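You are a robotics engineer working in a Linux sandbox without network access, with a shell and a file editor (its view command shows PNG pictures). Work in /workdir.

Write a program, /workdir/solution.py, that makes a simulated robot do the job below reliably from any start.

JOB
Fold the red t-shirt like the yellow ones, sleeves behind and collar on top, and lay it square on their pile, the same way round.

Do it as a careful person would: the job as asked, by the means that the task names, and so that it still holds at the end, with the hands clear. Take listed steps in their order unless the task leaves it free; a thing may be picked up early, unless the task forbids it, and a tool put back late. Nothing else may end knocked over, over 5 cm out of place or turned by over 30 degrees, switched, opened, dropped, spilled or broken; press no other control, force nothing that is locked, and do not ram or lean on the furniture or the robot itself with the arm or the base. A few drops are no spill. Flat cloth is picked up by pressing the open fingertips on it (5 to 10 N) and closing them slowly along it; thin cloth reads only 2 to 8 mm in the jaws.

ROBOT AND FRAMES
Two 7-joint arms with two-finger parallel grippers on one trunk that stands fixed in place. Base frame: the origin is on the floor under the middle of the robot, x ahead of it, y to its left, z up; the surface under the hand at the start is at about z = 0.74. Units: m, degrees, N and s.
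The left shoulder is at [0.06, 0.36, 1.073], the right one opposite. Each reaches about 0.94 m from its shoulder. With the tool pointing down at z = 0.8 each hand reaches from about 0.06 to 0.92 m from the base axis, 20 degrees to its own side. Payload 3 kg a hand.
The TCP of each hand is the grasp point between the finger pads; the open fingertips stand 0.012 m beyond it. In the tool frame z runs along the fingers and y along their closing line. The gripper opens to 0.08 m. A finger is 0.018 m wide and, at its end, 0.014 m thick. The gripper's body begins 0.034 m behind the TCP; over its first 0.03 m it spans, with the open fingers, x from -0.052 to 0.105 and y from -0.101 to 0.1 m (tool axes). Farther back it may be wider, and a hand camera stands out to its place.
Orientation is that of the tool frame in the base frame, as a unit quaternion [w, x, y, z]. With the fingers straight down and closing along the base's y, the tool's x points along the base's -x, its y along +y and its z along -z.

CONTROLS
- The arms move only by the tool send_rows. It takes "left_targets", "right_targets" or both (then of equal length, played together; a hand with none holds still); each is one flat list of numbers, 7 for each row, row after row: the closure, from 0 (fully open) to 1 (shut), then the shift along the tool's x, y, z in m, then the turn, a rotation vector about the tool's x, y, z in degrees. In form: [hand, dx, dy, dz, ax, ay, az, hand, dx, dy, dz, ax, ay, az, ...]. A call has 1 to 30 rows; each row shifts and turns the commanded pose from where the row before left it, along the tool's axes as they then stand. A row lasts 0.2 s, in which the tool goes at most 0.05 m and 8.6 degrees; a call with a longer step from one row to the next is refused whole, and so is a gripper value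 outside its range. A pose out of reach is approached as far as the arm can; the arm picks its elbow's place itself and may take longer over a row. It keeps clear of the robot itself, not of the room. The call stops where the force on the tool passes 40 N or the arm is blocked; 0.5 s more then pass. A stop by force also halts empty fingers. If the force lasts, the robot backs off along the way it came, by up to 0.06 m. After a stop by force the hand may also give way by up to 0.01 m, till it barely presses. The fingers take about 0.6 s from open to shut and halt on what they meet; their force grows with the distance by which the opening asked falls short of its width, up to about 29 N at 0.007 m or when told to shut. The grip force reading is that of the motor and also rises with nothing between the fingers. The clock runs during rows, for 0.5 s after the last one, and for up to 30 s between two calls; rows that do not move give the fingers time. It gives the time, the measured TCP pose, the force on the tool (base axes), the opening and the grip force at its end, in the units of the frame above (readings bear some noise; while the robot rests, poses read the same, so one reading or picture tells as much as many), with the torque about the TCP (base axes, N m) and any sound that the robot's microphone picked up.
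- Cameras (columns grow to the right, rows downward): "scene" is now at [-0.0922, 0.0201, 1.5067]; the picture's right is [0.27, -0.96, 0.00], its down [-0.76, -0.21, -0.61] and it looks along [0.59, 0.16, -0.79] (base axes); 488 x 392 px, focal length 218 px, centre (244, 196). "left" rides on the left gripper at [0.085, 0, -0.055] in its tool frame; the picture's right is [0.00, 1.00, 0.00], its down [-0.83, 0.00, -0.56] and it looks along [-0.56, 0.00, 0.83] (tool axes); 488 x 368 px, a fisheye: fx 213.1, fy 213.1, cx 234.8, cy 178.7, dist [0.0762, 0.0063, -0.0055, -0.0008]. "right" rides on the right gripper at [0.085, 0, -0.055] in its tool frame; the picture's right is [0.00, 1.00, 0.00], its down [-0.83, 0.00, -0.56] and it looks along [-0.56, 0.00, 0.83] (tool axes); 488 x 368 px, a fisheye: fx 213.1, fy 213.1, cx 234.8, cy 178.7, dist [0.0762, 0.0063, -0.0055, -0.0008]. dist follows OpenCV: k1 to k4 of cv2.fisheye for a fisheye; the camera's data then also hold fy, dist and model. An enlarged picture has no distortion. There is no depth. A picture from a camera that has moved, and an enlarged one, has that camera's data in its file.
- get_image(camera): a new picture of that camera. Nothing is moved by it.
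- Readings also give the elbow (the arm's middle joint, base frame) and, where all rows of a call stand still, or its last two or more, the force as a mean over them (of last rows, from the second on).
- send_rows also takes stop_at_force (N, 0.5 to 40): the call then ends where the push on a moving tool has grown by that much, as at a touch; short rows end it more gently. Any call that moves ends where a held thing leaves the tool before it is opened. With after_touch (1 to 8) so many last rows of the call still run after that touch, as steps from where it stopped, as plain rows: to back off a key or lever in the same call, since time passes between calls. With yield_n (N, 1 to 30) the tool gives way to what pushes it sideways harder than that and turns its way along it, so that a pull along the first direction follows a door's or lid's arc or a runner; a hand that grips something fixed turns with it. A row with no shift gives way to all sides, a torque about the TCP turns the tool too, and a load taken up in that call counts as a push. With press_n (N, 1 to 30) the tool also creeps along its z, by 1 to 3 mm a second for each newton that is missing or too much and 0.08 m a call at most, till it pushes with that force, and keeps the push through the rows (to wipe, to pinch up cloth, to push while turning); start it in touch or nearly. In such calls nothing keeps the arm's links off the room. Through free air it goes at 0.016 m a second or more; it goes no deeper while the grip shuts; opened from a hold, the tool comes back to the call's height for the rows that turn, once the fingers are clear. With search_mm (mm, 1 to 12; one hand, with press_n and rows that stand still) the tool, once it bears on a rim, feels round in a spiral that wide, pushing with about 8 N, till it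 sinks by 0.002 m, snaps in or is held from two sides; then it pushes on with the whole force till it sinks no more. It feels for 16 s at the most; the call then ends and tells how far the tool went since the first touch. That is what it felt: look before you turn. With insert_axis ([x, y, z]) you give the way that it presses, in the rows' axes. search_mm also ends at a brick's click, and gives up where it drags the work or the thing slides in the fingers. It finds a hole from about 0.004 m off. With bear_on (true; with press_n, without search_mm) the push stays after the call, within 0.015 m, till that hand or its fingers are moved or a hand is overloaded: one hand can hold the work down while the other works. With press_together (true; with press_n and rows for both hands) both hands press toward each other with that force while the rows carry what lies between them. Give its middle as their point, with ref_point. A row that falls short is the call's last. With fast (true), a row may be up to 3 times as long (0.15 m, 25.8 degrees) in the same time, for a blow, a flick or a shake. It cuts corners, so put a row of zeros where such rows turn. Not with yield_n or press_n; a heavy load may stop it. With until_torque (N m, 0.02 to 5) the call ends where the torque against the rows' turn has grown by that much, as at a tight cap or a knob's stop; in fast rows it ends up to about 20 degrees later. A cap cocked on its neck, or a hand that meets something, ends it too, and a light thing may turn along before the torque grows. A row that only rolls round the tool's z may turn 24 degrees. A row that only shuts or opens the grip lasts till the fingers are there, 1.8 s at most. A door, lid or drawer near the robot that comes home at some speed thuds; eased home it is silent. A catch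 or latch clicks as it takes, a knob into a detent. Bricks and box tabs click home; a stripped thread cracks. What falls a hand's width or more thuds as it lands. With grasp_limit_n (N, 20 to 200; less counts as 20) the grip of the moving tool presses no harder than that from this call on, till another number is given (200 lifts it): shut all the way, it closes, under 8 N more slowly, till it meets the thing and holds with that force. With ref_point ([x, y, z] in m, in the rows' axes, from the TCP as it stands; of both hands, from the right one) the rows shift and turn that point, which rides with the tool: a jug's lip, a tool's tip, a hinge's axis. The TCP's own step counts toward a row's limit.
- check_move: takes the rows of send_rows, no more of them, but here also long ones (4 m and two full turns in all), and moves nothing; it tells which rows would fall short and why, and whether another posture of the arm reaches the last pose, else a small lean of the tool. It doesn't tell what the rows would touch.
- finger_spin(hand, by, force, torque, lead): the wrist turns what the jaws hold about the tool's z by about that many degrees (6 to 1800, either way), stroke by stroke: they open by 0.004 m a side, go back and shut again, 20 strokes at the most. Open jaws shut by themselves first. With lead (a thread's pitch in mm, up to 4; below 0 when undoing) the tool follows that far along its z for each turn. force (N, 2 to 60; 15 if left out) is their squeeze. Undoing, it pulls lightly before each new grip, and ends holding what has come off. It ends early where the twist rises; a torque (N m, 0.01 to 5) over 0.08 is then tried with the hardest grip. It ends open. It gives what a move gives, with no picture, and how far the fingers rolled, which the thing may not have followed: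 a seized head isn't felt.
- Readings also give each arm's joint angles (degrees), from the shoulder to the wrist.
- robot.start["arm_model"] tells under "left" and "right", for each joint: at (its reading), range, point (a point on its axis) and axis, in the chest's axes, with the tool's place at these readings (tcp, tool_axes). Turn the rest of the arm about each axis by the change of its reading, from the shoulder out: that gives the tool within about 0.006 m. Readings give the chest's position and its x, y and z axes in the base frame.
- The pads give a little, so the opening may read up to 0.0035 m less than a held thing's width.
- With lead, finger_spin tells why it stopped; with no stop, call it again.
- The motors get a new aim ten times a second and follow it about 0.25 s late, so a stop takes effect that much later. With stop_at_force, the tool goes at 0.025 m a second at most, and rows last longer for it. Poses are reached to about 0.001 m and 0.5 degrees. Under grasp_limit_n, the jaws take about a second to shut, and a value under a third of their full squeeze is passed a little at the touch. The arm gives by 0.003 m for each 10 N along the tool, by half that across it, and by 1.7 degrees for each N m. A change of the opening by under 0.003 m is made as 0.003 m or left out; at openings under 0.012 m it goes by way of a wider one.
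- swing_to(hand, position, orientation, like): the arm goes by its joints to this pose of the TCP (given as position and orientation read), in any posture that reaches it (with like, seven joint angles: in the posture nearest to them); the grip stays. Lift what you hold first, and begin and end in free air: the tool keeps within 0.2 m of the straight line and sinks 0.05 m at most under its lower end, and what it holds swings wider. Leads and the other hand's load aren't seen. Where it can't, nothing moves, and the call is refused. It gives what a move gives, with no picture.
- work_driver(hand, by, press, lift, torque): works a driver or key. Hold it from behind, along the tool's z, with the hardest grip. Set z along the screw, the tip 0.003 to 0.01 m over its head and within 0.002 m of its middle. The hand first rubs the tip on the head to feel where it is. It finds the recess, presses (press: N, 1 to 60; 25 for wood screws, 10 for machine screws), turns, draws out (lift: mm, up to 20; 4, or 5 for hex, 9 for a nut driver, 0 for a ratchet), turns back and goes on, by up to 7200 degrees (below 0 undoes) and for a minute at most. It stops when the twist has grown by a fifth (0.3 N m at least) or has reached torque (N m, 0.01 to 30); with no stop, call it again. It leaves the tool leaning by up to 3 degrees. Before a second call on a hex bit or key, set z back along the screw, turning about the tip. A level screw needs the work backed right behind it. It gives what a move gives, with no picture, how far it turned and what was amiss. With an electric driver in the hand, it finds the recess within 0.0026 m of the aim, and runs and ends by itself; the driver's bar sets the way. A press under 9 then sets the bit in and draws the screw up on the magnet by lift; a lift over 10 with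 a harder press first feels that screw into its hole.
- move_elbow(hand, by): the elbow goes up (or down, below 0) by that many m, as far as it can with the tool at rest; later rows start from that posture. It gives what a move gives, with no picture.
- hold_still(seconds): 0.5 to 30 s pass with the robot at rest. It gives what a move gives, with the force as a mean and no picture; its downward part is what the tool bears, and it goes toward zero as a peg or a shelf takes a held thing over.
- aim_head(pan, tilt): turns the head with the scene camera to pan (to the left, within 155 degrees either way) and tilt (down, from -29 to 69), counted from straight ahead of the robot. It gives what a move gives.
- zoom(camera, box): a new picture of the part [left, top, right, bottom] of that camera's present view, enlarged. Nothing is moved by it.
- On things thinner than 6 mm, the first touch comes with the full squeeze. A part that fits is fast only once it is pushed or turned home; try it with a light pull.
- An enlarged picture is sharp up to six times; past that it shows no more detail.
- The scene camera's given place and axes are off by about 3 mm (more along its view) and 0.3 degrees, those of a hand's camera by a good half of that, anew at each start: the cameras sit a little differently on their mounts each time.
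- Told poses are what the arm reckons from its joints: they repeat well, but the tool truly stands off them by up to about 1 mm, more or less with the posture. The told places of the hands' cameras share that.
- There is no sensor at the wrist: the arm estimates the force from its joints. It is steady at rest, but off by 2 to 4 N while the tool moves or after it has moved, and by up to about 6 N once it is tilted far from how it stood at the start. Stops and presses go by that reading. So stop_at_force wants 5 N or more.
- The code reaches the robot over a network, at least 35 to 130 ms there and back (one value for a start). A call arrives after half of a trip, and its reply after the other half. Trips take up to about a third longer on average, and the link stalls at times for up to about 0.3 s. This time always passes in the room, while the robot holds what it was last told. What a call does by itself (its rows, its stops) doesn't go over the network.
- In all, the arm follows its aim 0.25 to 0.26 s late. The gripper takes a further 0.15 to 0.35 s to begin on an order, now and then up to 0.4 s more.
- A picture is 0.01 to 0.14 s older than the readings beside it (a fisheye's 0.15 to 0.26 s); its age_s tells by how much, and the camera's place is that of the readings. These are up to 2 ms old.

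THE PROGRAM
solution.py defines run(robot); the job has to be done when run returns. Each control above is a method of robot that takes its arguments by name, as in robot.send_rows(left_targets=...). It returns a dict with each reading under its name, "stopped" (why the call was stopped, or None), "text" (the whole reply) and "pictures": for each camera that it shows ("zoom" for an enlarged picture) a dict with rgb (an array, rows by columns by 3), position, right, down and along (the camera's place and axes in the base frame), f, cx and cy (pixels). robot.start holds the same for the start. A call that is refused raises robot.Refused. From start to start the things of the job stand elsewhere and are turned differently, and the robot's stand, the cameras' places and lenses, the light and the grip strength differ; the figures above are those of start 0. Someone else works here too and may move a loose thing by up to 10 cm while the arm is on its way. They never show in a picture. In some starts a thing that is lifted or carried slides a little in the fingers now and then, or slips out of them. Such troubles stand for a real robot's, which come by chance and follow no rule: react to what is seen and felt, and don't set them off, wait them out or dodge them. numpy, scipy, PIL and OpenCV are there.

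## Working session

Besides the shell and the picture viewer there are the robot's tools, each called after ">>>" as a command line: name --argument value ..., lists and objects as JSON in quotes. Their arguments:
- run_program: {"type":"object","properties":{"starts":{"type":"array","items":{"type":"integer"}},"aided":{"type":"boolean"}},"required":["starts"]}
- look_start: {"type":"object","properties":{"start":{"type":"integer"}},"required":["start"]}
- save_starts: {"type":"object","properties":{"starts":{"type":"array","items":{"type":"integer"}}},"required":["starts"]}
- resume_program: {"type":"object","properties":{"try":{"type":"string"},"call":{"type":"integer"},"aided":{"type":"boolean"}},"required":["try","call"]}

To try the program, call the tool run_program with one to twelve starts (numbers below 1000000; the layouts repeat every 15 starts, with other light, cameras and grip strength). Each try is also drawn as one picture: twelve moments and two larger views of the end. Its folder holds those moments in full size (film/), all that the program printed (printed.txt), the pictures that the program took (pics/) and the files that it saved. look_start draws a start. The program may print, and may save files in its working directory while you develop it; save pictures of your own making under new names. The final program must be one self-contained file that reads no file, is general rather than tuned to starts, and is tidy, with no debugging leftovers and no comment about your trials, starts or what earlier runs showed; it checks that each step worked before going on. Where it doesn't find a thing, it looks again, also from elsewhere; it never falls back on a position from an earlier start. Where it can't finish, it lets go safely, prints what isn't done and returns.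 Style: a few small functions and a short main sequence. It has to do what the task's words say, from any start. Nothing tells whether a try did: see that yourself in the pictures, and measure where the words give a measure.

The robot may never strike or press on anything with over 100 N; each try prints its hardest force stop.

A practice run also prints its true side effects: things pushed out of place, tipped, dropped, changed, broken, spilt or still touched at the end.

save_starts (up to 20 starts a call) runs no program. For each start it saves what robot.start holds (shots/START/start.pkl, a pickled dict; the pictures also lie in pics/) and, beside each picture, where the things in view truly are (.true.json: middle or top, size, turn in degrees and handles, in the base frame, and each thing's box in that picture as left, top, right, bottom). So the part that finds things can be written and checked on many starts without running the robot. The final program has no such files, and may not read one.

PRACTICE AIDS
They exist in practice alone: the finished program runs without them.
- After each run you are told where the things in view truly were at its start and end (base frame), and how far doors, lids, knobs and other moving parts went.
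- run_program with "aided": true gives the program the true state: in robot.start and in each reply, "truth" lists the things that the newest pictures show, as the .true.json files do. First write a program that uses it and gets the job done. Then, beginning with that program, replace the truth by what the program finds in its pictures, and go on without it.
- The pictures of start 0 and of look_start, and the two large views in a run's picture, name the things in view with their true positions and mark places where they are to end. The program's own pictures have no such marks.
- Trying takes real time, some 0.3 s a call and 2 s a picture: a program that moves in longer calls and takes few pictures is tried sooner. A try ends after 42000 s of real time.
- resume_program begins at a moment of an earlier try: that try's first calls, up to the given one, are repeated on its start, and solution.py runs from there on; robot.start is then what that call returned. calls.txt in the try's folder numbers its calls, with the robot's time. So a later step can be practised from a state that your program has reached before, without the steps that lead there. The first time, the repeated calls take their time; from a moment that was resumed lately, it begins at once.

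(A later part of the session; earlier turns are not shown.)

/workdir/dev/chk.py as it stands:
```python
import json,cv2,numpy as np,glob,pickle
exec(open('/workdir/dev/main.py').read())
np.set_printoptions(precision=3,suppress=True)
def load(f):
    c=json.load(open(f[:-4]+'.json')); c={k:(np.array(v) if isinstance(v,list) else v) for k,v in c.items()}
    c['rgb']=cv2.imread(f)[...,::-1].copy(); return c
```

View /tmp/s.png

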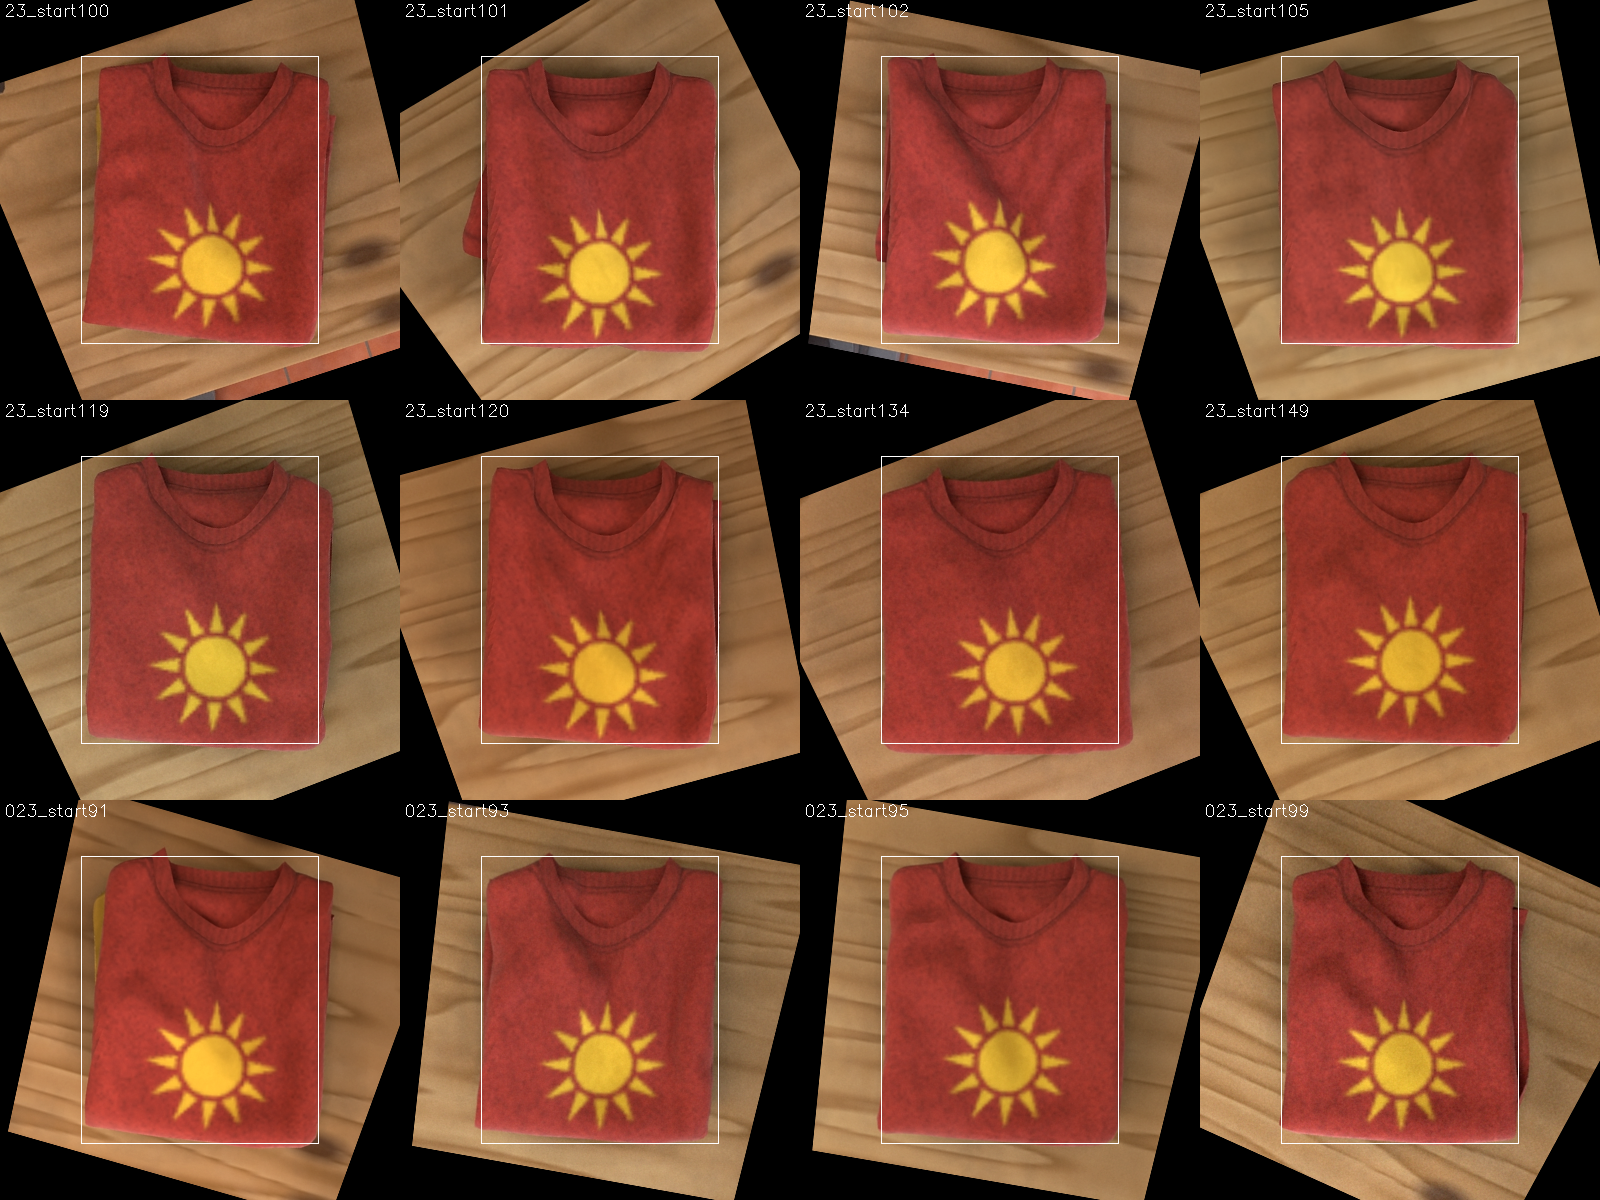

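```bash
cd /workdir; wc -l dev/main.py; cat dev/main.py
```

```text
646 dev/main.py
"""Fold the red t-shirt like the yellow ones and lay it square on their pile.

The shirt lies on its front. Both hands fold its sides in and its collar over onto its hem.
The right hand then turns the bundle round on the table and tows it by a corner up onto the pile.
Places are (x, y) in the base frame, heights count from the table, angles are in degrees.
"""
from collections import namedtuple
from contextlib import suppress

import cv2
import numpy as np
from scipy.spatial.transform import Rotation

TABLE = 0.74
SHOULDER = {"left": np.array([0.06, 0.36]), "right": np.array([0.06, -0.36])}
SIDE = {"left": 1, "right": -1}
REACH = (0.36, 0.76)  # easy distances of an upright hand from its shoulder, seen from above
WRIST = 0.21          # from the TCP to the wrist
FINGERTIP = 0.012     # from the TCP to the fingertips
OPEN = 0.08
UPRIGHT = np.zeros(2)

# lean points to where the wrist leans, and is as long as the angle by which it does.
Pose = namedtuple("Pose", "xy height yaw lean opening")
# A hand's hold on an edge: out points away from the cloth, along the fingers' closing line.
Grip = namedtuple("Grip", "edge out yaw lean")
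# The outer finger starts so far inside the edge, and travels so far toward the inner one.
Pinch = namedtuple("Pinch", "inside gather thickness force")

FLAT_PINCH = Pinch(0.006, 0.033, 0.003, 7)
SHOULDER_PINCH = Pinch(0.006, 0.044, 0.005, 9)
BUNDLE_PINCH = Pinch(-0.006, 0.05, 0.008, 9)

SHOULDER_LEAN = 5           # keeps the two wrists apart
LANDING = (-0.005, -0.01)   # where the shoulders are laid, from the hem, along and across the shirt
SPIN_LAG = 4                # a bundle turned under the fingertips falls behind them by this angle
TOW_LAG = (0.006, 0.011)    # and a towed one by so much, along and across it
SQUARE = 0.025              # the bundle's edges may lie so far from the pile's


class NotDone(Exception):
    """The job cannot be finished."""


def unit(angle):
    return np.array([np.cos(np.radians(angle)), np.sin(np.radians(angle))])


def heading(vector):
    return np.degrees(np.arctan2(vector[1], vector[0]))


def wrap(angle, period=360):
    return (angle + period / 2) % period - period / 2


def turned(vector, angle):
    return np.linalg.norm(vector) * unit(heading(vector) + angle)


# ---------------------------------------------------------------- moving

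def position(pose):
    return np.append(pose.xy, TABLE + pose.height)


def orientation(yaw, lean):
    tilt = Rotation.from_rotvec([-lean[1], lean[0], 0], degrees=True)
    return tilt * Rotation.from_euler("yz", [180, yaw], degrees=True)


def distance(a, b):
    return np.linalg.norm(position(a) - position(b))


def row(a, b):
    """The row of send_rows that leads from one pose to the next."""
    back = orientation(a.yaw, a.lean).inv()
    turn = (back * orientation(b.yaw, b.lean)).as_rotvec(degrees=True)
    return [np.clip(1 - b.opening / OPEN, 0, 1), *back.apply(position(b) - position(a)), *turn]


def easy_lean(hand, places, toward, liked=0):
    """A lean along the given line that keeps the wrist at an easy distance from its shoulder at these places."""
    def strain(angle):
        spans = np.linalg.norm(places + WRIST * np.sin(np.radians(angle)) * unit(toward) - SHOULDER[hand], axis=-1)
        return np.max(abs(spans - np.clip(spans, *REACH))) + 6e-4 * abs(angle - liked)
    return min(range(-18, 26), key=strain) * unit(toward)


def spare_reach(hand, xy, direction):
    """How far a hand can go on from xy in this direction; below 0 if xy is out of its reach."""
    arm = xy - SHOULDER[hand]
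    return np.sqrt(max(REACH[1] ** 2 - (arm @ unit(direction + 90)) ** 2, 0)) - arm @ unit(direction)


class Arms:
    """The two arms, moved through lists of poses."""

    def __init__(self, robot):
        self.robot, self.readings = robot, dict(robot.start)
        self.aim = {hand: Pose(None, None, 0, UPRIGHT, OPEN) for hand in SIDE}

    def pose(self, hand):
        """The measured pose, with the opening last asked for."""
        x, y, z = self.readings[hand + "_position"]
        tool = Rotation.from_quat(np.roll(self.readings[hand + "_orientation"], -1))
        up = tool.apply([0, 0, -1])
        lean = np.degrees(np.arccos(min(up[2], 1))) * unit(heading(up))
        aim = self.aim[hand]
        yaw = aim.yaw - (orientation(aim.yaw, lean).inv() * tool).as_rotvec(degrees=True)[2]
        return Pose(np.array([x, y]), z - TABLE, yaw, lean, aim.opening)

    def holds(self, hand):
        return self.aim[hand].opening == 0 and self.readings[hand + "_width"] > 0.001

    def move(self, ways, step=0.045, **options):
        """Take each hand through its poses, in step with the other. False if cut short."""
        paths = {hand: [self.pose(hand)] for hand in ways}
        for goals in zip(*ways.values()):
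            legs = [(path[-1], goal) for path, goal in zip(paths.values(), goals)]
            count = 1 + int(max(max(distance(a, b) / step, np.hypot(b.yaw - a.yaw, np.linalg.norm(b.lean - a.lean)) / 7.5)
                                for a, b in legs))
            for path, (a, b) in zip(paths.values(), legs):
                path += [Pose(*((1 - t) * p + t * q for p, q in zip(a, b))) for t in np.linspace(0, 1, count + 1)[1:]]
        for first in range(0, len(path) - 1, 30):
            if not self.play({hand: path[first:first + 31] for hand, path in paths.items()}, options):
                return False
        return True

    def carry(self, ways, **options):
        """Move with cloth in the hands. False if cut short, or if a hand has lost it."""
        return self.move(ways, **options) and all(map(self.holds, ways))

    def finish(self, ways, **options):
        """Move with cloth in the hands, and go on with what is left if a hand loses it."""
        if not self.move(ways, **options):
            done = self.progress(ways)
            self.move({hand: way[done:] for hand, way in ways.items()}, **options)

    def play(self, paths, options):
        targets = {hand + "_targets": [float(v) for a, b in zip(path, path[1:]) for v in row(a, b)]
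                   for hand, path in paths.items()}
        self.readings.update(self.robot.send_rows(**targets, **options))
        self.aim.update({hand: path[-1] for hand, path in paths.items()})
        slack = 0.04 if "press_n" in options else 0.012
        return not self.readings["stopped"] and all(distance(self.pose(hand), self.aim[hand]) < slack for hand in paths)

    def swing(self, hand, pose):
        """Go to a pose by the joints, with the elbow up; the arm stays where it is if it finds no way."""
        quaternion = np.roll(orientation(pose.yaw, pose.lean).as_quat(), 1)
        with suppress(self.robot.Refused):
            self.readings.update(self.robot.swing_to(hand=hand, position=position(pose).tolist(),
                                                     orientation=quaternion.tolist(), like=[0, 8, 0, 120, 0, 55, 0]))
            self.aim[hand] = pose

    def progress(self, ways):
        """The number of the pose in these ways at which the hands stand."""
        return int(np.argmin(np.sum([[distance(self.pose(hand), pose) for pose in way] for hand, way in ways.items()], 0)))


def let_go(arms, directions, opening=0.02, sweep=0.04, rise=0.0):
    """Open a little, stroke the pinched pleat out in the given direction, and lift the hand."""
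    ways = {}
    for hand, direction in directions.items():
        here = arms.pose(hand)._replace(opening=opening)
        ways[hand] = [here._replace(xy=here.xy + share * sweep * unit(direction), height=here.height + share * rise)
                      for share in (0, 0, 0.25, 0.5, 0.75, 1)]
        ways[hand].append(ways[hand][-1]._replace(height=here.height + rise + 0.035))
    arms.move(ways)


def park(arms):
    """Take the hands clear of the cloth and out of the head camera's view, the farther one first."""
    for hand in sorted(SIDE, key=lambda hand: -arms.pose(hand).xy[0]):
        here = arms.pose(hand)
        home = Pose(np.array([0.62, SIDE[hand] * 0.32]), 0.27, 0, UPRIGHT, max(here.opening, 0.02))
        clear = here._replace(xy=here.xy + 0.25 * (home.xy - here.xy), height=max(here.height, 0.16))
        if not arms.move({hand: [clear, home]}) or np.abs(arms.readings[hand + "_joint angles"])[[0, 2, 4]].max() > 60:
            arms.swing(hand, home)


# ---------------------------------------------------------------- seeing

def project(picture, xy, height):
    """The pixels at which these places show in a picture."""
    ray = np.concatenate([xy, np.full(xy.shape[:-1] + (1,), TABLE + height)], -1) - picture["position"]
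    x, y, z = (ray @ picture[axis] for axis in ("right", "down", "along"))
    if "dist" in picture:
        radius = np.hypot(x, y) + 1e-12
        angle = np.arctan2(radius, z)
        scale = angle * np.polyval([*picture["dist"][::-1], 1], angle ** 2) / radius
    else:
        scale = 1 / np.maximum(z, 1e-6)
    return np.stack([picture["cx"] + picture["f"] * scale * x, picture["cy"] + picture["f"] * scale * y], -1)


def colour_mask(rgb, colour):
    r, g, b = cv2.split(cv2.GaussianBlur(rgb.astype(np.float32), (0, 0), 0.8) + 2)
    if colour == "red":
        return (r * b > 1.45 * g * g) & (g < 0.54 * r)
    return (r * b < 0.68 * g * g) & (b < 0.55 * g) & (g < r)


def plan_view(picture, colour, centre, half, height, cell=0.001):
    """Seen from above on a square grid: where the colour is, and what the picture covers."""
    ticks = np.arange(-half, half + cell / 2, cell)
    pixels = project(picture, np.dstack(np.meshgrid(ticks, ticks)) + centre, height).astype(np.float32)
    seen = np.all((pixels > 1) & (pixels < np.array(picture["rgb"].shape[1::-1]) - 2), -1)
    if "dist" in picture:  # leave out the gripper and the lens's rim
        offset = (pixels - [picture["cx"], picture["cy"]]) / picture["f"]
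        seen &= (offset[..., 1] < 0.22) & (np.linalg.norm(offset, axis=-1) < 1.05)
    mask = cv2.remap(colour_mask(picture["rgb"], colour).astype(np.float32), pixels, None, cv2.INTER_LINEAR)
    return (mask > 0.5) & seen, seen


def outline(picture, colour, centre, half, height, cell=0.001):
    """The outline of the largest patch of a colour, or None if none is as large as a garment."""
    mask = plan_view(picture, colour, centre, half, height, cell)[0].astype(np.uint8)
    mask = cv2.morphologyEx(mask, cv2.MORPH_OPEN, np.ones((3, 3), np.uint8))
    contours = cv2.findContours(mask, cv2.RETR_EXTERNAL, cv2.CHAIN_APPROX_NONE)[0]
    contours = [contour for contour in contours if cv2.contourArea(contour) * cell ** 2 > 0.012]
    return max(contours, key=cv2.contourArea)[:, 0] * cell + centre - half if contours else None


def look(robot, camera, colour, height):
    """Find a colour in a camera's view, and trace its outline in an enlarged picture."""
    picture = robot.get_image(camera=camera)["pictures"][camera]
    points = outline(picture, colour, np.array([0.6, -0.1]), 0.75, height, 0.004)
    if points is None:
        return None
    pixels = project(picture, points, height)
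    box = *np.maximum(pixels.min(0) - 12, 0), *np.minimum(pixels.max(0) + 12, picture["rgb"].shape[1::-1])
    enlarged = robot.zoom(camera=camera, box=[int(v) for v in box])["pictures"]["zoom"]
    return outline(enlarged, colour, (points.min(0) + points.max(0)) / 2, np.ptp(points, axis=0).max() / 2 + 0.04, height)


def find(arms, colour, height):
    """Look for a garment with the head camera, turning the head if it doesn't show."""
    for pan in (None, 0, -35, 35):
        if pan is not None:
            park(arms)
            arms.robot.aim_head(pan=pan, tilt=55)
        points = look(arms.robot, "scene", colour, height)
        if points is not None:
            return points
    raise NotDone(f"no {colour} t-shirt is in sight")


def look_down(arms, xy, colour, height):
    """Look at a garment with the right hand's camera, from as nearly above it as the arm reaches."""
    for _ in range(3):
        spare = spare_reach("right", xy, 0)
        share = np.clip(spare / 0.14, 0, 1)
        view = Pose(xy + [min(spare, 0.08 * share - 0.03), 0], height + 0.24, 0, np.array([25 * share, 0]), OPEN)
        arms.move({"right": [view]})
        points = look(arms.robot, "right", colour, height)
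        seen = find(arms, colour, height) if points is None else points
        middle = (seen.min(0) + seen.max(0)) / 2
        if points is not None and np.linalg.norm(middle - xy) < 0.04:
            return points
        xy = middle
    raise NotDone(f"the {colour} t-shirt can't be seen from above")


def hull(points):
    corners = cv2.convexHull(points.astype(np.float32))[:, 0].astype(float)
    return np.vstack([np.linspace(a, b, 1 + int(1000 * np.linalg.norm(b - a)), endpoint=False)
                      for a, b in zip(corners, np.roll(corners, -1, 0))])


class Shape:
    """A garment's outline in its own axes: u runs toward the collar and v to the left of that."""

    def __init__(self, points, about):
        edges = heading((np.roll(points, -12, 0) - np.roll(points, 12, 0)).T)
        yaw = max(range(90), key=lambda angle: np.exp(-(wrap(edges - angle, 90) / 4) ** 2).sum())
        off = wrap(edges - yaw, 90)
        self.yaw = about + wrap(yaw + off[abs(off) < 8].mean() - about, 90)
        self.points, self.along, self.across = points, unit(self.yaw), unit(self.yaw + 90)
        self.u, self.v = points @ self.along, points @ self.across
        self.length, self.width = np.ptp(self.u), np.ptp(self.v)
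        self.middle = self.xy(self.u.min() + self.length / 2, self.v.min() + self.width / 2)

    def xy(self, u, v):
        return u * self.along + v * self.across

    def top(self, v, within=0.004):
        """How far the outline reaches toward the collar at v."""
        return self.u[abs(self.v - v) < within].max(initial=self.u.min())

    def neck(self):
        """The v of the collar's middle, between its two tips."""
        tips = self.v[self.u > self.u.max() - 0.012]
        return (tips.min() + tips.max()) / 2

    def notch(self):
        """How deep the neck's notch is, if the collar is at the end that u points to."""
        v = self.middle @ self.across
        return min(self.top(v - 0.05, 0.02), self.top(v + 0.05, 0.02)) - self.top(v)

    def hem(self):
        """The middle of the end that u points away from."""
        end = self.v[self.u < self.u.min() + 0.04]
        return self.xy(self.u.min(), (end.min() + end.max()) / 2)

    def rim(self, corner, reach, toward):
        """The point of the outline at this distance from a corner, on the given side of it."""
        ring = self.points[abs(np.linalg.norm(self.points - corner, axis=1) - reach) < 0.002]
        return ring[np.argmax(ring @ toward)]


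def by_collar(points):
    """The shape of a garment whose collar shows in its outline."""
    return max((Shape(points, about) for about in (0, 90, 180, -90)), key=Shape.notch)


def edge_shift(picture, shape, xy, height, half, slack=0.025):
< truncated lines 321-348 >
...bove]})
        pile = see_pile(arms, xy, height)
        if 0.008 < height < 0.085 and np.linalg.norm(pile.middle - xy) < 0.05:
            return pile, height
    raise NotDone("the top of the pile was not felt")


# ---------------------------------------------------------------- handling cloth

def pinch_once(arms, shape, grips, how, view):
    """Hover, correct the aim by the hands' cameras, press on the cloth and gather its edge."""
    ways, shifts = {}, {}
    for hand, grip in grips.items():
        tips = grip.edge - (how.inside + how.gather / 2) * unit(grip.out)
        hover = Pose(tips + FINGERTIP * np.radians(grip.lean), how.thickness + 0.045, grip.yaw, grip.lean, how.gather)
        ways[hand] = [hover._replace(height=0.1), hover, hover]
    if not arms.move(ways):
        return None
    for hand, grip in grips.items():
        picture = arms.robot.get_image(camera=hand)["pictures"][hand]
        shifts[hand] = edge_shift(picture, shape, grip.edge, how.thickness, view)
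        if shifts[hand] is None:
            return None
        hover = ways[hand][-1]
        ways[hand] = [hover._replace(xy=hover.xy + shifts[hand], height=how.thickness + rise) for rise in (0.027, 0.018)]
    if not arms.move(ways):
        return None
    # The hand follows the closing fingers, so that the inner one stays where it is.
    openings = [how.gather] * 4 + [*np.linspace(how.gather, 0.01, int(how.gather / 0.0065) + 1)] + [0] * 4
    for hand, grip in grips.items():
        here = arms.pose(hand)
        ways[hand] = [here._replace(xy=here.xy - (how.gather - max(before, 0.004)) / 2 * unit(grip.out), opening=opening)
                      for before, opening in zip(openings, openings[1:])]
    arms.move(ways, press_n=how.force)
    return shifts


def pinch(arms, shape, grips, how, view=0.05):
    """Pinch the cloth with each of these hands; an empty one tries again with a wider bite.

    Gives where each hand then stands on the shape, or None, with the hands open, if the cloth
    wasn't there or wasn't caught.
    """
    holds = {}
    for _ in range(3):
        shifts = pinch_once(arms, shape, {hand: grips[hand] for hand in grips if hand not in holds}, how, view)
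        if shifts is None:
            break
        holds.update({hand: arms.pose(hand).xy - shift for hand, shift in shifts.items() if arms.holds(hand)})
        if len(holds) == len(grips):
            return holds
        how = how._replace(inside=how.inside + 0.003, gather=how.gather + 0.007)
    let_go(arms, {hand: grip.out for hand, grip in grips.items()}, sweep=0)
    return None


def slide(arms, places, height, turn):
    """Press the right hand's open fingertips on the cloth and take it through these places; gives the place and turn reached."""
    yaws = np.linspace(-0.75 * turn, 0.25 * turn, len(places))
    way = [Pose(xy, height + 0.027, yaw, UPRIGHT, OPEN) for xy, yaw in zip(places, yaws)]
    pressed = arms.move({"right": [way[0]._replace(height=height + 0.09), way[0]]})
    if pressed:
        arms.move({"right": way[:1] * 5 + way}, step=0.014, press_n=10)
    here = arms.pose("right")
    arms.move({"right": [here._replace(height=here.height + 0.09)]})
    return here.xy, here.yaw - yaws[0] if pressed else 0


# ---------------------------------------------------------------- folding

def loose_edges(shirt, side, line):
    """Grips on the sleeve and the hem's corner, as far as they stick out past a fold line."""
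    out = side * (shirt.v - line)
    upper = shirt.u > shirt.u.min() + 0.45 * shirt.length
    far, near = ("left", "right")[::side]
    grips = {}
    for hand, part, end, reach, liked in ((far, upper, 1, 0.037, 8), (near, ~upper, -1, 0.016, 0)):
        loose = part & (out > 0.035)
        if loose.any():
            corner = shirt.points[loose][np.argmax((out + 0.2 * end * shirt.u)[loose])]
            first, edge, last = (shirt.rim(corner, r, -end * shirt.along) for r in (0.01, reach, 0.055))
            slant = np.clip(wrap(heading(last - first) - shirt.yaw, 180), -35, 35)
            landing = edge - 2 * (edge @ shirt.across - line) * shirt.across
            lean = easy_lean(hand, np.array([edge, landing]), shirt.yaw + slant, liked)
            grips[hand] = Grip(edge, shirt.yaw + side * 90 + slant, shirt.yaw + slant, lean)
    return grips


def fold_flap(arms, shirt, side, line, grips):
    """Carry one side of the shirt over the fold line."""
    holds = pinch(arms, shirt, grips, FLAT_PINCH)
    if holds is None:
        return
    ways, strokes = {}, {}
    for hand, grip in grips.items():
        start, slant = arms.pose(hand), grip.yaw - shirt.yaw
        slack = 0.016 if SIDE[hand] == side else 0.007
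        radius = max(side * (holds[hand] @ shirt.across - line) - slack, 0.005)
        ways[hand] = [Pose(start.xy + side * radius * (np.cos(t) - 1) * shirt.across,
                           0.017 + 0.019 * t / np.pi + 0.75 * radius * np.sin(t),
                           shirt.yaw + slant * np.cos(t), turned(grip.lean, slant * (np.cos(t) - 1)), 0)
                      for t in np.linspace(0, np.pi, 13)[1:]]
        strokes[hand] = shirt.yaw - side * 90 - slant
    arms.finish(ways)
    let_go(arms, strokes)


def fold_sides(arms, width):
    """Fold the sides and sleeves onto the back till nothing sticks out; gives the strip's shape."""
    park(arms)
    shirt = by_collar(find(arms, "red", 0.003))
    if abs(wrap(shirt.yaw)) > 50:
        raise NotDone("the red t-shirt's collar doesn't point away from the robot")
    for _ in range(7):
        left_fold = np.median(shirt.v[shirt.v > shirt.neck() + width / 3])
        for side, line in ((1, shirt.neck() + width / 2), (-1, left_fold - width)):
            grips = loose_edges(shirt, side, line)
            if grips:
                break
        else:
            return shirt
        fold_flap(arms, shirt, side, line, grips)
        park(arms)
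        shirt = Shape(find(arms, "red", 0.003), shirt.yaw)
    raise NotDone("the sides are not folded in")


def shoulder_grips(strip):
    upper = strip.v[strip.u > strip.u.max() - 0.06]
    grips = {}
    for hand, side in SIDE.items():
        v = (upper.min() + upper.max()) / 2 + side * max(np.ptp(upper) / 2 - 0.02, 0.067)
        lean = SHOULDER_LEAN * (strip.along + side * strip.across)
        grips[hand] = Grip(strip.xy(strip.top(v), v), strip.yaw, strip.yaw - side * 90, lean)
    return grips


def arcs_to_hem(starts, offsets, hem, strip):
    """For each hand, the arc from its start to its place by the hem."""
    ways = {}
    for hand, start in starts.items():
        chord = hem + offsets[hand] - start.xy
        ways[hand] = [Pose(start.xy + chord * (1 - np.cos(t)) / 2,
                           start.height + (0.04 - start.height) * t / np.pi + 0.36 * np.linalg.norm(chord) * np.sin(t),
                           start.yaw, SHOULDER_LEAN * SIDE[hand] * strip.across - 14 * max(np.cos(t), 0) * strip.along, 0)
                      for t in np.linspace(0, np.pi, 19)]
    return ways


def fold_over(arms, strip):
    """Carry the shoulders over onto the hem. If a hand loses them early, the strip is laid out again."""
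    grips = shoulder_grips(strip)
    spare = min(spare_reach(hand, grip.edge, strip.yaw) for hand, grip in grips.items())
    if spare < -0.042:  # out of reach: draw the strip nearer first
        slide(arms, [strip.hem() + u * strip.along for u in (0.03, 0.05 + spare)], 0.003, 0)
        return
    holds = pinch(arms, strip, grips, SHOULDER_PINCH)
    if holds is None:
        return
    # The strip is drawn away from the robot as it rises, so that the hands end in easy reach.
    draw = np.clip(min(0.4 - strip.hem()[0], spare + 0.095), 0, 0.15) * strip.along
    between = (grips["left"].edge + grips["right"].edge) / 2
    lifted = {hand: arms.pose(hand)._replace(height=0.028) for hand in SIDE}
    starts = {hand: pose._replace(xy=pose.xy + draw) for hand, pose in lifted.items()}
    offsets = {hand: pose.xy - between + strip.xy(*LANDING) + 2 * (between - holds[hand]) @ strip.along * strip.along
               for hand, pose in lifted.items()}
    ways = arcs_to_hem(starts, offsets, strip.hem() + draw, strip)
    if not arms.carry({hand: [lifted[hand]] + way[:7] for hand, way in ways.items()}, step=0.035):
        done = arms.progress(ways)
        arms.move({hand: way[done:0:-1] + way[:1] for hand, way in ways.items()}, step=0.035)
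        let_go(arms, dict.fromkeys(SIDE, strip.yaw), sweep=0.02)
        return
    points = look(arms.robot, "scene", "red", 0.003)
    hem = None if points is None else Shape(points, strip.yaw).hem()
    if hem is not None and np.linalg.norm(hem - strip.hem() - draw) < 0.05:
        ways = arcs_to_hem(starts, offsets, hem, strip)
    arms.finish({hand: way[7:] for hand, way in ways.items()}, step=0.035)
    let_go(arms, dict.fromkeys(SIDE, strip.yaw + 180), sweep=0.06)


def fold_in_half(arms, strip, pile):
    """Fold the strip so that its collar lies on top; gives the bundle's shape."""
    for _ in range(5):
        fold_over(arms, strip)
        park(arms)
        strip = Shape(find(arms, "red", 0.005), strip.yaw)
        if strip.length < 1.5 * pile.length:
            break
    if abs(strip.length - pile.length) > 0.05 or abs(strip.width - pile.width) > 0.05:
        raise NotDone("the shirt is not folded to the pile's size")
    return Shape(hull(strip.points), strip.yaw + 180)


# ---------------------------------------------------------------- stacking

def see_bundle(arms, xy, about, pile, height):
    """The shape of the bundle near xy, with its collar at the end that points most nearly this way."""
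    level = np.interp(np.linalg.norm(xy - pile.middle), [0.1, 0.26], [height + 0.008, 0.012])
    return Shape(hull(look_down(arms, xy, "red", level)), about)


def lies_square(bundle, pile):
    u, v = bundle.points @ pile.along, bundle.points @ pile.across
    edges = np.array([end(mine) - end(its) for mine, its in ((u, pile.u), (v, pile.v)) for end in (np.min, np.max)])
    return abs(edges).max() < SQUARE and abs(wrap(bundle.yaw - pile.yaw)) < 10


def corner_grip(shape, lean=0):
    """The grip on the right end of a folded shirt's fold, and the point that it comes to hold."""
    bearings = wrap(heading((shape.points - shape.middle).T) - shape.yaw + 135)
    edge, out = shape.points[np.argmin(abs(bearings))], shape.yaw - 115
    return Grip(edge, out, out + 90, 5 * unit(out) + lean * unit(out + 90)), edge - 0.041 * unit(out)


def staging(pile):
    """The place and heading from which the bundle is towed: in line with the pile's diagonal, as far as reach allows."""
    line = heading(pile.middle - corner_grip(pile)[1])
    for swing in range(70):
        spot = pile.middle + 0.315 * unit(line + swing)
        if spare_reach("right", spot, 0) > -0.025:
            break
    return spot, pile.yaw + 2 * swing


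def round_pile(start, end, pile):
    """Places from start to end that keep their distance from the pile."""
    a, b = start - pile.middle, end - pile.middle
    rays = np.linspace(a, b, 4)
    return [pile.middle + max(np.linalg.norm(ray), np.linalg.norm(b)) * unit(heading(ray)) for ray in rays]


def tow_track(bundle, pile, lead):
    """The middles and turns that bring the bundle onto the pile, as it trails behind the corner that leads."""
    last = lead + wrap(pile.yaw - bundle.yaw)
    start, end = bundle.middle, pile.middle - pile.xy(*TOW_LAG)
    span, t = 0.75 * np.linalg.norm(end - start), np.linspace(0, 1, 17)[:, None]
    if span < 0.12:
        return list(zip(np.linspace(start, end, 12), np.linspace(0, last - lead, 12)))
    bend = end - span / 3 * unit(last)
    curve = ((1 - t) ** 2 * ((1 + 2 * t) * start + t * span * unit(lead))
             + t ** 2 * ((3 - 2 * t) * bend - (1 - t) * span * unit(last)))
    middles = np.vstack([curve, np.linspace(bend, end, 6)[1:]])
    return list(zip(middles, np.r_[0, wrap(heading(np.gradient(middles, axis=0)[1:].T) - lead)]))


def tow(arms, bundle, pile, height):
    """Tow the bundle by its corner up onto the pile; gives the middle and the turn at which it was left."""
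    there, landing = corner_grip(pile)
    lean = easy_lean("right", np.array([landing, landing + 0.045 * unit(there.out)]), there.yaw) @ unit(there.yaw)
    grip = corner_grip(bundle, lean)[0]
    floor = height * (cv2.pointPolygonTest(pile.points.astype(np.float32), tuple(grip.edge), True) > -0.02)
    holds = pinch(arms, bundle, {"right": grip}, BUNDLE_PINCH._replace(thickness=BUNDLE_PINCH.thickness + floor), view=0.12)
    if holds is None:
        return bundle.middle, 0
    start, lever = arms.pose("right"), holds["right"] - bundle.middle
    way, track = [], tow_track(bundle, pile, heading(lever))
    for share, (middle, turn) in zip(np.linspace(0, 1, len(track)), track):
        xy = middle + turned(lever, turn) + (1 - share) * (start.xy - holds["right"])
        # Held high, the bundle doesn't drag the pile along; held higher, its sleeves would fall out.
        over_pile = np.interp(np.linalg.norm(track[-1][0] - middle), [0, 0.03, 0.08], [0.029, 0.069, 0.109])
        gone = np.linalg.norm(xy - start.xy)
        level = min(start.height + min(0.02 + gone, 0.045 + 0.45 * gone), height + over_pile)
        tilt = (1 - share) * start.lean + share * lean * unit(grip.yaw)
        way.append(Pose(xy, level, start.yaw + turn, turned(tilt, turn), 0))
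    arrived = arms.carry({"right": way}, step=0.03)
    left_at = track[arms.progress({"right": way})]
    let_go(arms, {"right": there.out}, opening=0.03, sweep=0.045 if arrived else 0, rise=0.025)
    return left_at


def put_on_pile(arms, bundle, pile, height):
    """Turn the bundle round beside the pile and tow it up, till it lies square on it."""
    for _ in range(7):
        gap = pile.middle - bundle.middle
        apart = np.linalg.norm(gap) > 0.26
        if apart:
            pile = see_pile(arms, pile.middle, height)
        elif gap @ unit(bundle.yaw - 135) < 0.016:
            break  # no pull at its corner would bring it nearer
        spot, yaw = staging(pile)
        turn = wrap(yaw - bundle.yaw + 90) - 90
        if apart and (abs(turn) > 20 or np.linalg.norm(spot - bundle.middle) > 0.06):
            xy, turn = slide(arms, round_pile(bundle.middle, spot, pile), 0.008, turn + np.sign(turn) * SPIN_LAG)
        else:
            xy, turn = tow(arms, bundle, pile, height)
        bundle = see_bundle(arms, xy, bundle.yaw + turn, pile, height)
    if not lies_square(bundle, pile):
        raise NotDone("the folded shirt doesn't lie square on the pile")


def run(robot):
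    arms = Arms(robot)
    try:
        pile, height = survey_pile(arms)
        strip = fold_sides(arms, pile.width - 0.005)
        bundle = fold_in_half(arms, strip, pile)
        put_on_pile(arms, bundle, pile, height)
    except (NotDone, robot.Refused) as reason:
        print("Not done:", reason)
        let_go(arms, dict.fromkeys(SIDE, 0), sweep=0)
    park(arms)
```

```bash
cd /workdir; cat dev/ends.py; cat dev/log.py; cat dev/v8.py; ls runs | tail -20
```

```text
"""Top view of the end state in the top yellow shirt's frame, with extents."""
import sys,glob,json,ast,cv2,numpy as np,os
exec(open('/workdir/dev/chk.py').read())
def zs(d):
    fs=sorted(glob.glob(d+'/pics/*_zoom.png')); return [(f,json.load(open(f[:-4]+'.json'))['position'][2]) for f in fs]
ims=[]; sc=[]
for a in sys.argv[1:]:
  for d in sorted(glob.glob(f'/workdir/runs/{a}*')):
    L=open(d+'/log.txt').read().splitlines() if os.path.exists(d+'/log.txt') else []
    ys=[ast.literal_eval(l[l.index('{'):]) for l in L if l.startswith('true end folded')]
    if not ys: print(d,'no end'); continue
    y=max(ys,key=lambda y:y['centre'][2]); yaw=y['yaw']+90; c=np.array(y['centre'][:2]); M=np.array([unit(yaw),unit(yaw+90)])
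    Z=zs(d); f=[f for f,z in Z if 0.97<z<1.4][-1]; P=load(f)
    t=np.arange(0.16,-0.16,-0.0008); U,V=np.meshgrid(t,t,indexing='ij'); xy=c+np.dstack([U,V])@M
    px=project(P,xy,0.05).astype(np.float32); im=cv2.remap(P['rgb'],px,None,cv2.INTER_LINEAR)[...,::-1].copy()
    im=np.clip(im*(150/np.percentile(im[...,2],60)),0,255).astype(np.uint8)
    k=lambda u,v:(int((0.16-v)/0.0008),int((0.16-u)/0.0008))
    cv2.rectangle(im,k(.1145,.0945),k(-.1145,-.0945),(255,255,255),1); cv2.putText(im,d[-11:],(4,16),0,0.55,(255,255,255),1); ims.append(im)
    q=1000*(outline(P,'red',c,0.2,0.05)-c)@M.T
    e=np.array([q[:,0].min()+114.5,q[:,0].max()-114.5,q[:,1].min()+94.5,q[:,1].max()-94.5])
    print(d[-11:],'edges fold/collar/right/left',e.round().astype(int),'size',np.ptp(q,axis=0).round(),'yaw',round(Shape(hull(q/1000),0).yaw,1))
    s=[f for f,z in Z if z>1.4][-1]; s=cv2.imread(s); kk=min(400/s.shape[1],330/s.shape[0]); s=cv2.resize(s,None,fx=kk,fy=kk,interpolation=cv2.INTER_AREA); cc=np.zeros((330,400,3),np.uint8); cc[:s.shape[0],:s.shape[1]]=s; cv2.putText(cc,d[-11:],(4,16),0,0.55,(255,255,255),1); sc.append(cc)
def sheet(ims,out,cols=4):
    while len(ims)%cols: ims.append(np.zeros_like(ims[0]))
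    cv2.imwrite(out,np.vstack([np.hstack(ims[i:i+cols]) for i in range(0,len(ims),cols)]))
sheet(ims,'/tmp/s.png'); sheet(sc,'/tmp/t.png')


# ---- development hooks
import time as _time
np.set_printoptions(precision=4, suppress=True, linewidth=170)
_log = open('log.txt', 'a'); _T0 = _time.time()
def say(*a): print(*a, file=_log, flush=True)
def _state(arms, hands=SIDE):
    r = arms.readings
    return ' | '.join(f"{h[0].upper()} {np.round(r[h+'_position'], 3)} w={1000*r[h+'_width']:.1f} g={r[h+'_grip_force']:.0f} Fz={r[h+'_force'][2]} q={[int(v) for v in r[h+'_joint angles']]}" for h in hands)
def _shape(s): return f"mid={s.middle} yaw={s.yaw:.1f} L={s.length:.3f} W={s.width:.3f}"
def _wrap(name, after):
    f = globals()[name]
    def g(*a, **k):
        r = f(*a, **k); after(r, *a, **k); return r
    globals()[name] = g
_play = Arms.play
def _logged(self, paths, options):
    ok = _play(self, paths, options)
    say(f"  [{self.readings['time']} {_time.time()-_T0:.0f}s n={len(next(iter(paths.values())))-1} {'press' if 'press_n' in options else ''}]", _state(self, paths), '' if ok else f"FAILED {str(self.readings['stopped'])[:90]} {self.readings.get('text', '')[:300]!r} aim={[np.round(position(p[-1]), 3) for p in paths.values()]}")
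    return ok
Arms.play = _logged
_wrap('edge_shift', lambda r, *a, **k: say('shift', r))
_wrap('pinch_once', lambda r, arms, shape, grips, how, view: (say('pinch', tuple(round(v, 3) for v in how), {h: (round(1000*arms.readings[h+'_width'], 1), round(arms.readings[h+'_grip_force']), np.round(g.lean).tolist()) for h, g in grips.items()}, '' if r else 'ABORTED'), [arms.robot.zoom(camera=h, box=[135, 130, 335, 290]) for h in grips if r and how.thickness > 0.004]))
_wrap('survey_pile', lambda r, arms: say('pile', _shape(r[0]), 'notch', round(r[0].notch(), 3), 'height', round(r[1], 4)))
def _truth(arms, tag, camera='scene'):
    t = arms.robot.get_image(camera=camera).get('truth')
    for x in t or []:
        if 'shirt' in x['name']: say('true', tag, x['name'][:10], {k: v for k, v in x.items() if k in ('centre', 'yaw', 'corners', 'own_corners', 'top_z', 'neck', 'lies_open')})
_look_down = look_down
_wrap('fold_sides', lambda s, arms, w: (say('strip', _shape(s), 'widths', np.array([np.ptp(s.v[abs(s.u - s.u.min() - d) < 0.004]) for d in (0.02, 0.1, 0.2, 0.3, 0.39)]), 'neck off', round(s.neck() - s.middle @ s.across, 3)), _truth(arms, 'strip')))
_wrap('fold_flap', lambda r, arms, shirt, side, line, grips: say('flap', side, list(grips)))
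_wrap('fold_over', lambda r, *a: say('fold_over', r))
_wrap('fold_in_half', lambda s, arms, *a: (say('bundle', _shape(s), 'from above', _shape(Shape(hull(_look_down(arms, s.middle, 'red', 0.012)), s.yaw))), _truth(arms, 'folded', 'right')))
_wrap('tow', lambda r, arms, b, p, h: say('towed', r, 'from', _shape(b), 'to', _shape(p)))
_wrap('slide', lambda r, arms, places, h, turn: say('slid', places[0], 'to', places[-1], round(turn, 1), 'made', r))
_wrap('see_bundle', lambda s, arms, xy, about, p, h: (say('seen', _shape(s), 'about', round(about), 'square', lies_square(s, p)), np.linalg.norm(xy - p.middle) > 0.15 and _truth(arms, 'staged', 'right')))
def _end(r, arms, xy, colour, h):
    if colour == 'red' and h > 0.03:
        say('on pile', _shape(Shape(hull(r), 0))); np.save('end.npy', r); _truth(arms, 'end', 'right')
_wrap('look_down', _end)
_wrap('park', lambda r, arms: None)
_swing = Arms.swing
def _swung(self, hand, pose):
    _swing(self, hand, pose); say('  swung', _state(self, [hand]))
Arms.swing = _swung
XS = [0.537, 0.494, 0.553, 0.502, 0.522, 0.526, 0.565, 0.547, 0.505, 0.536, 0.539, 0.506, 0.599, 0.479, 0.52]
_run = run
def run(robot):
    if 'truth' in robot.start:
        t = robot.start['truth']; n = int(np.argmin(np.abs(np.array(XS) - [x for x in t if 'red' in x['name']][0]['centre'][0])))
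        say('layout', n, [(x['centre'], x['yaw'] + 90) for x in t if 'yellow' in x['name']])
        vary(n)
    _run(robot)
    robot.zoom(camera='scene', box=[300, 130, 470, 290])
def vary(n):
    pass
022_start80
022_start83
022_start84
022_start85
022_start86
022_start87
022_start88
022_start90
023_start100
023_start101
023_start102
023_start105
023_start119
023_start120
023_start134
023_start149
023_start91
023_start93
023_start95
023_start99
```

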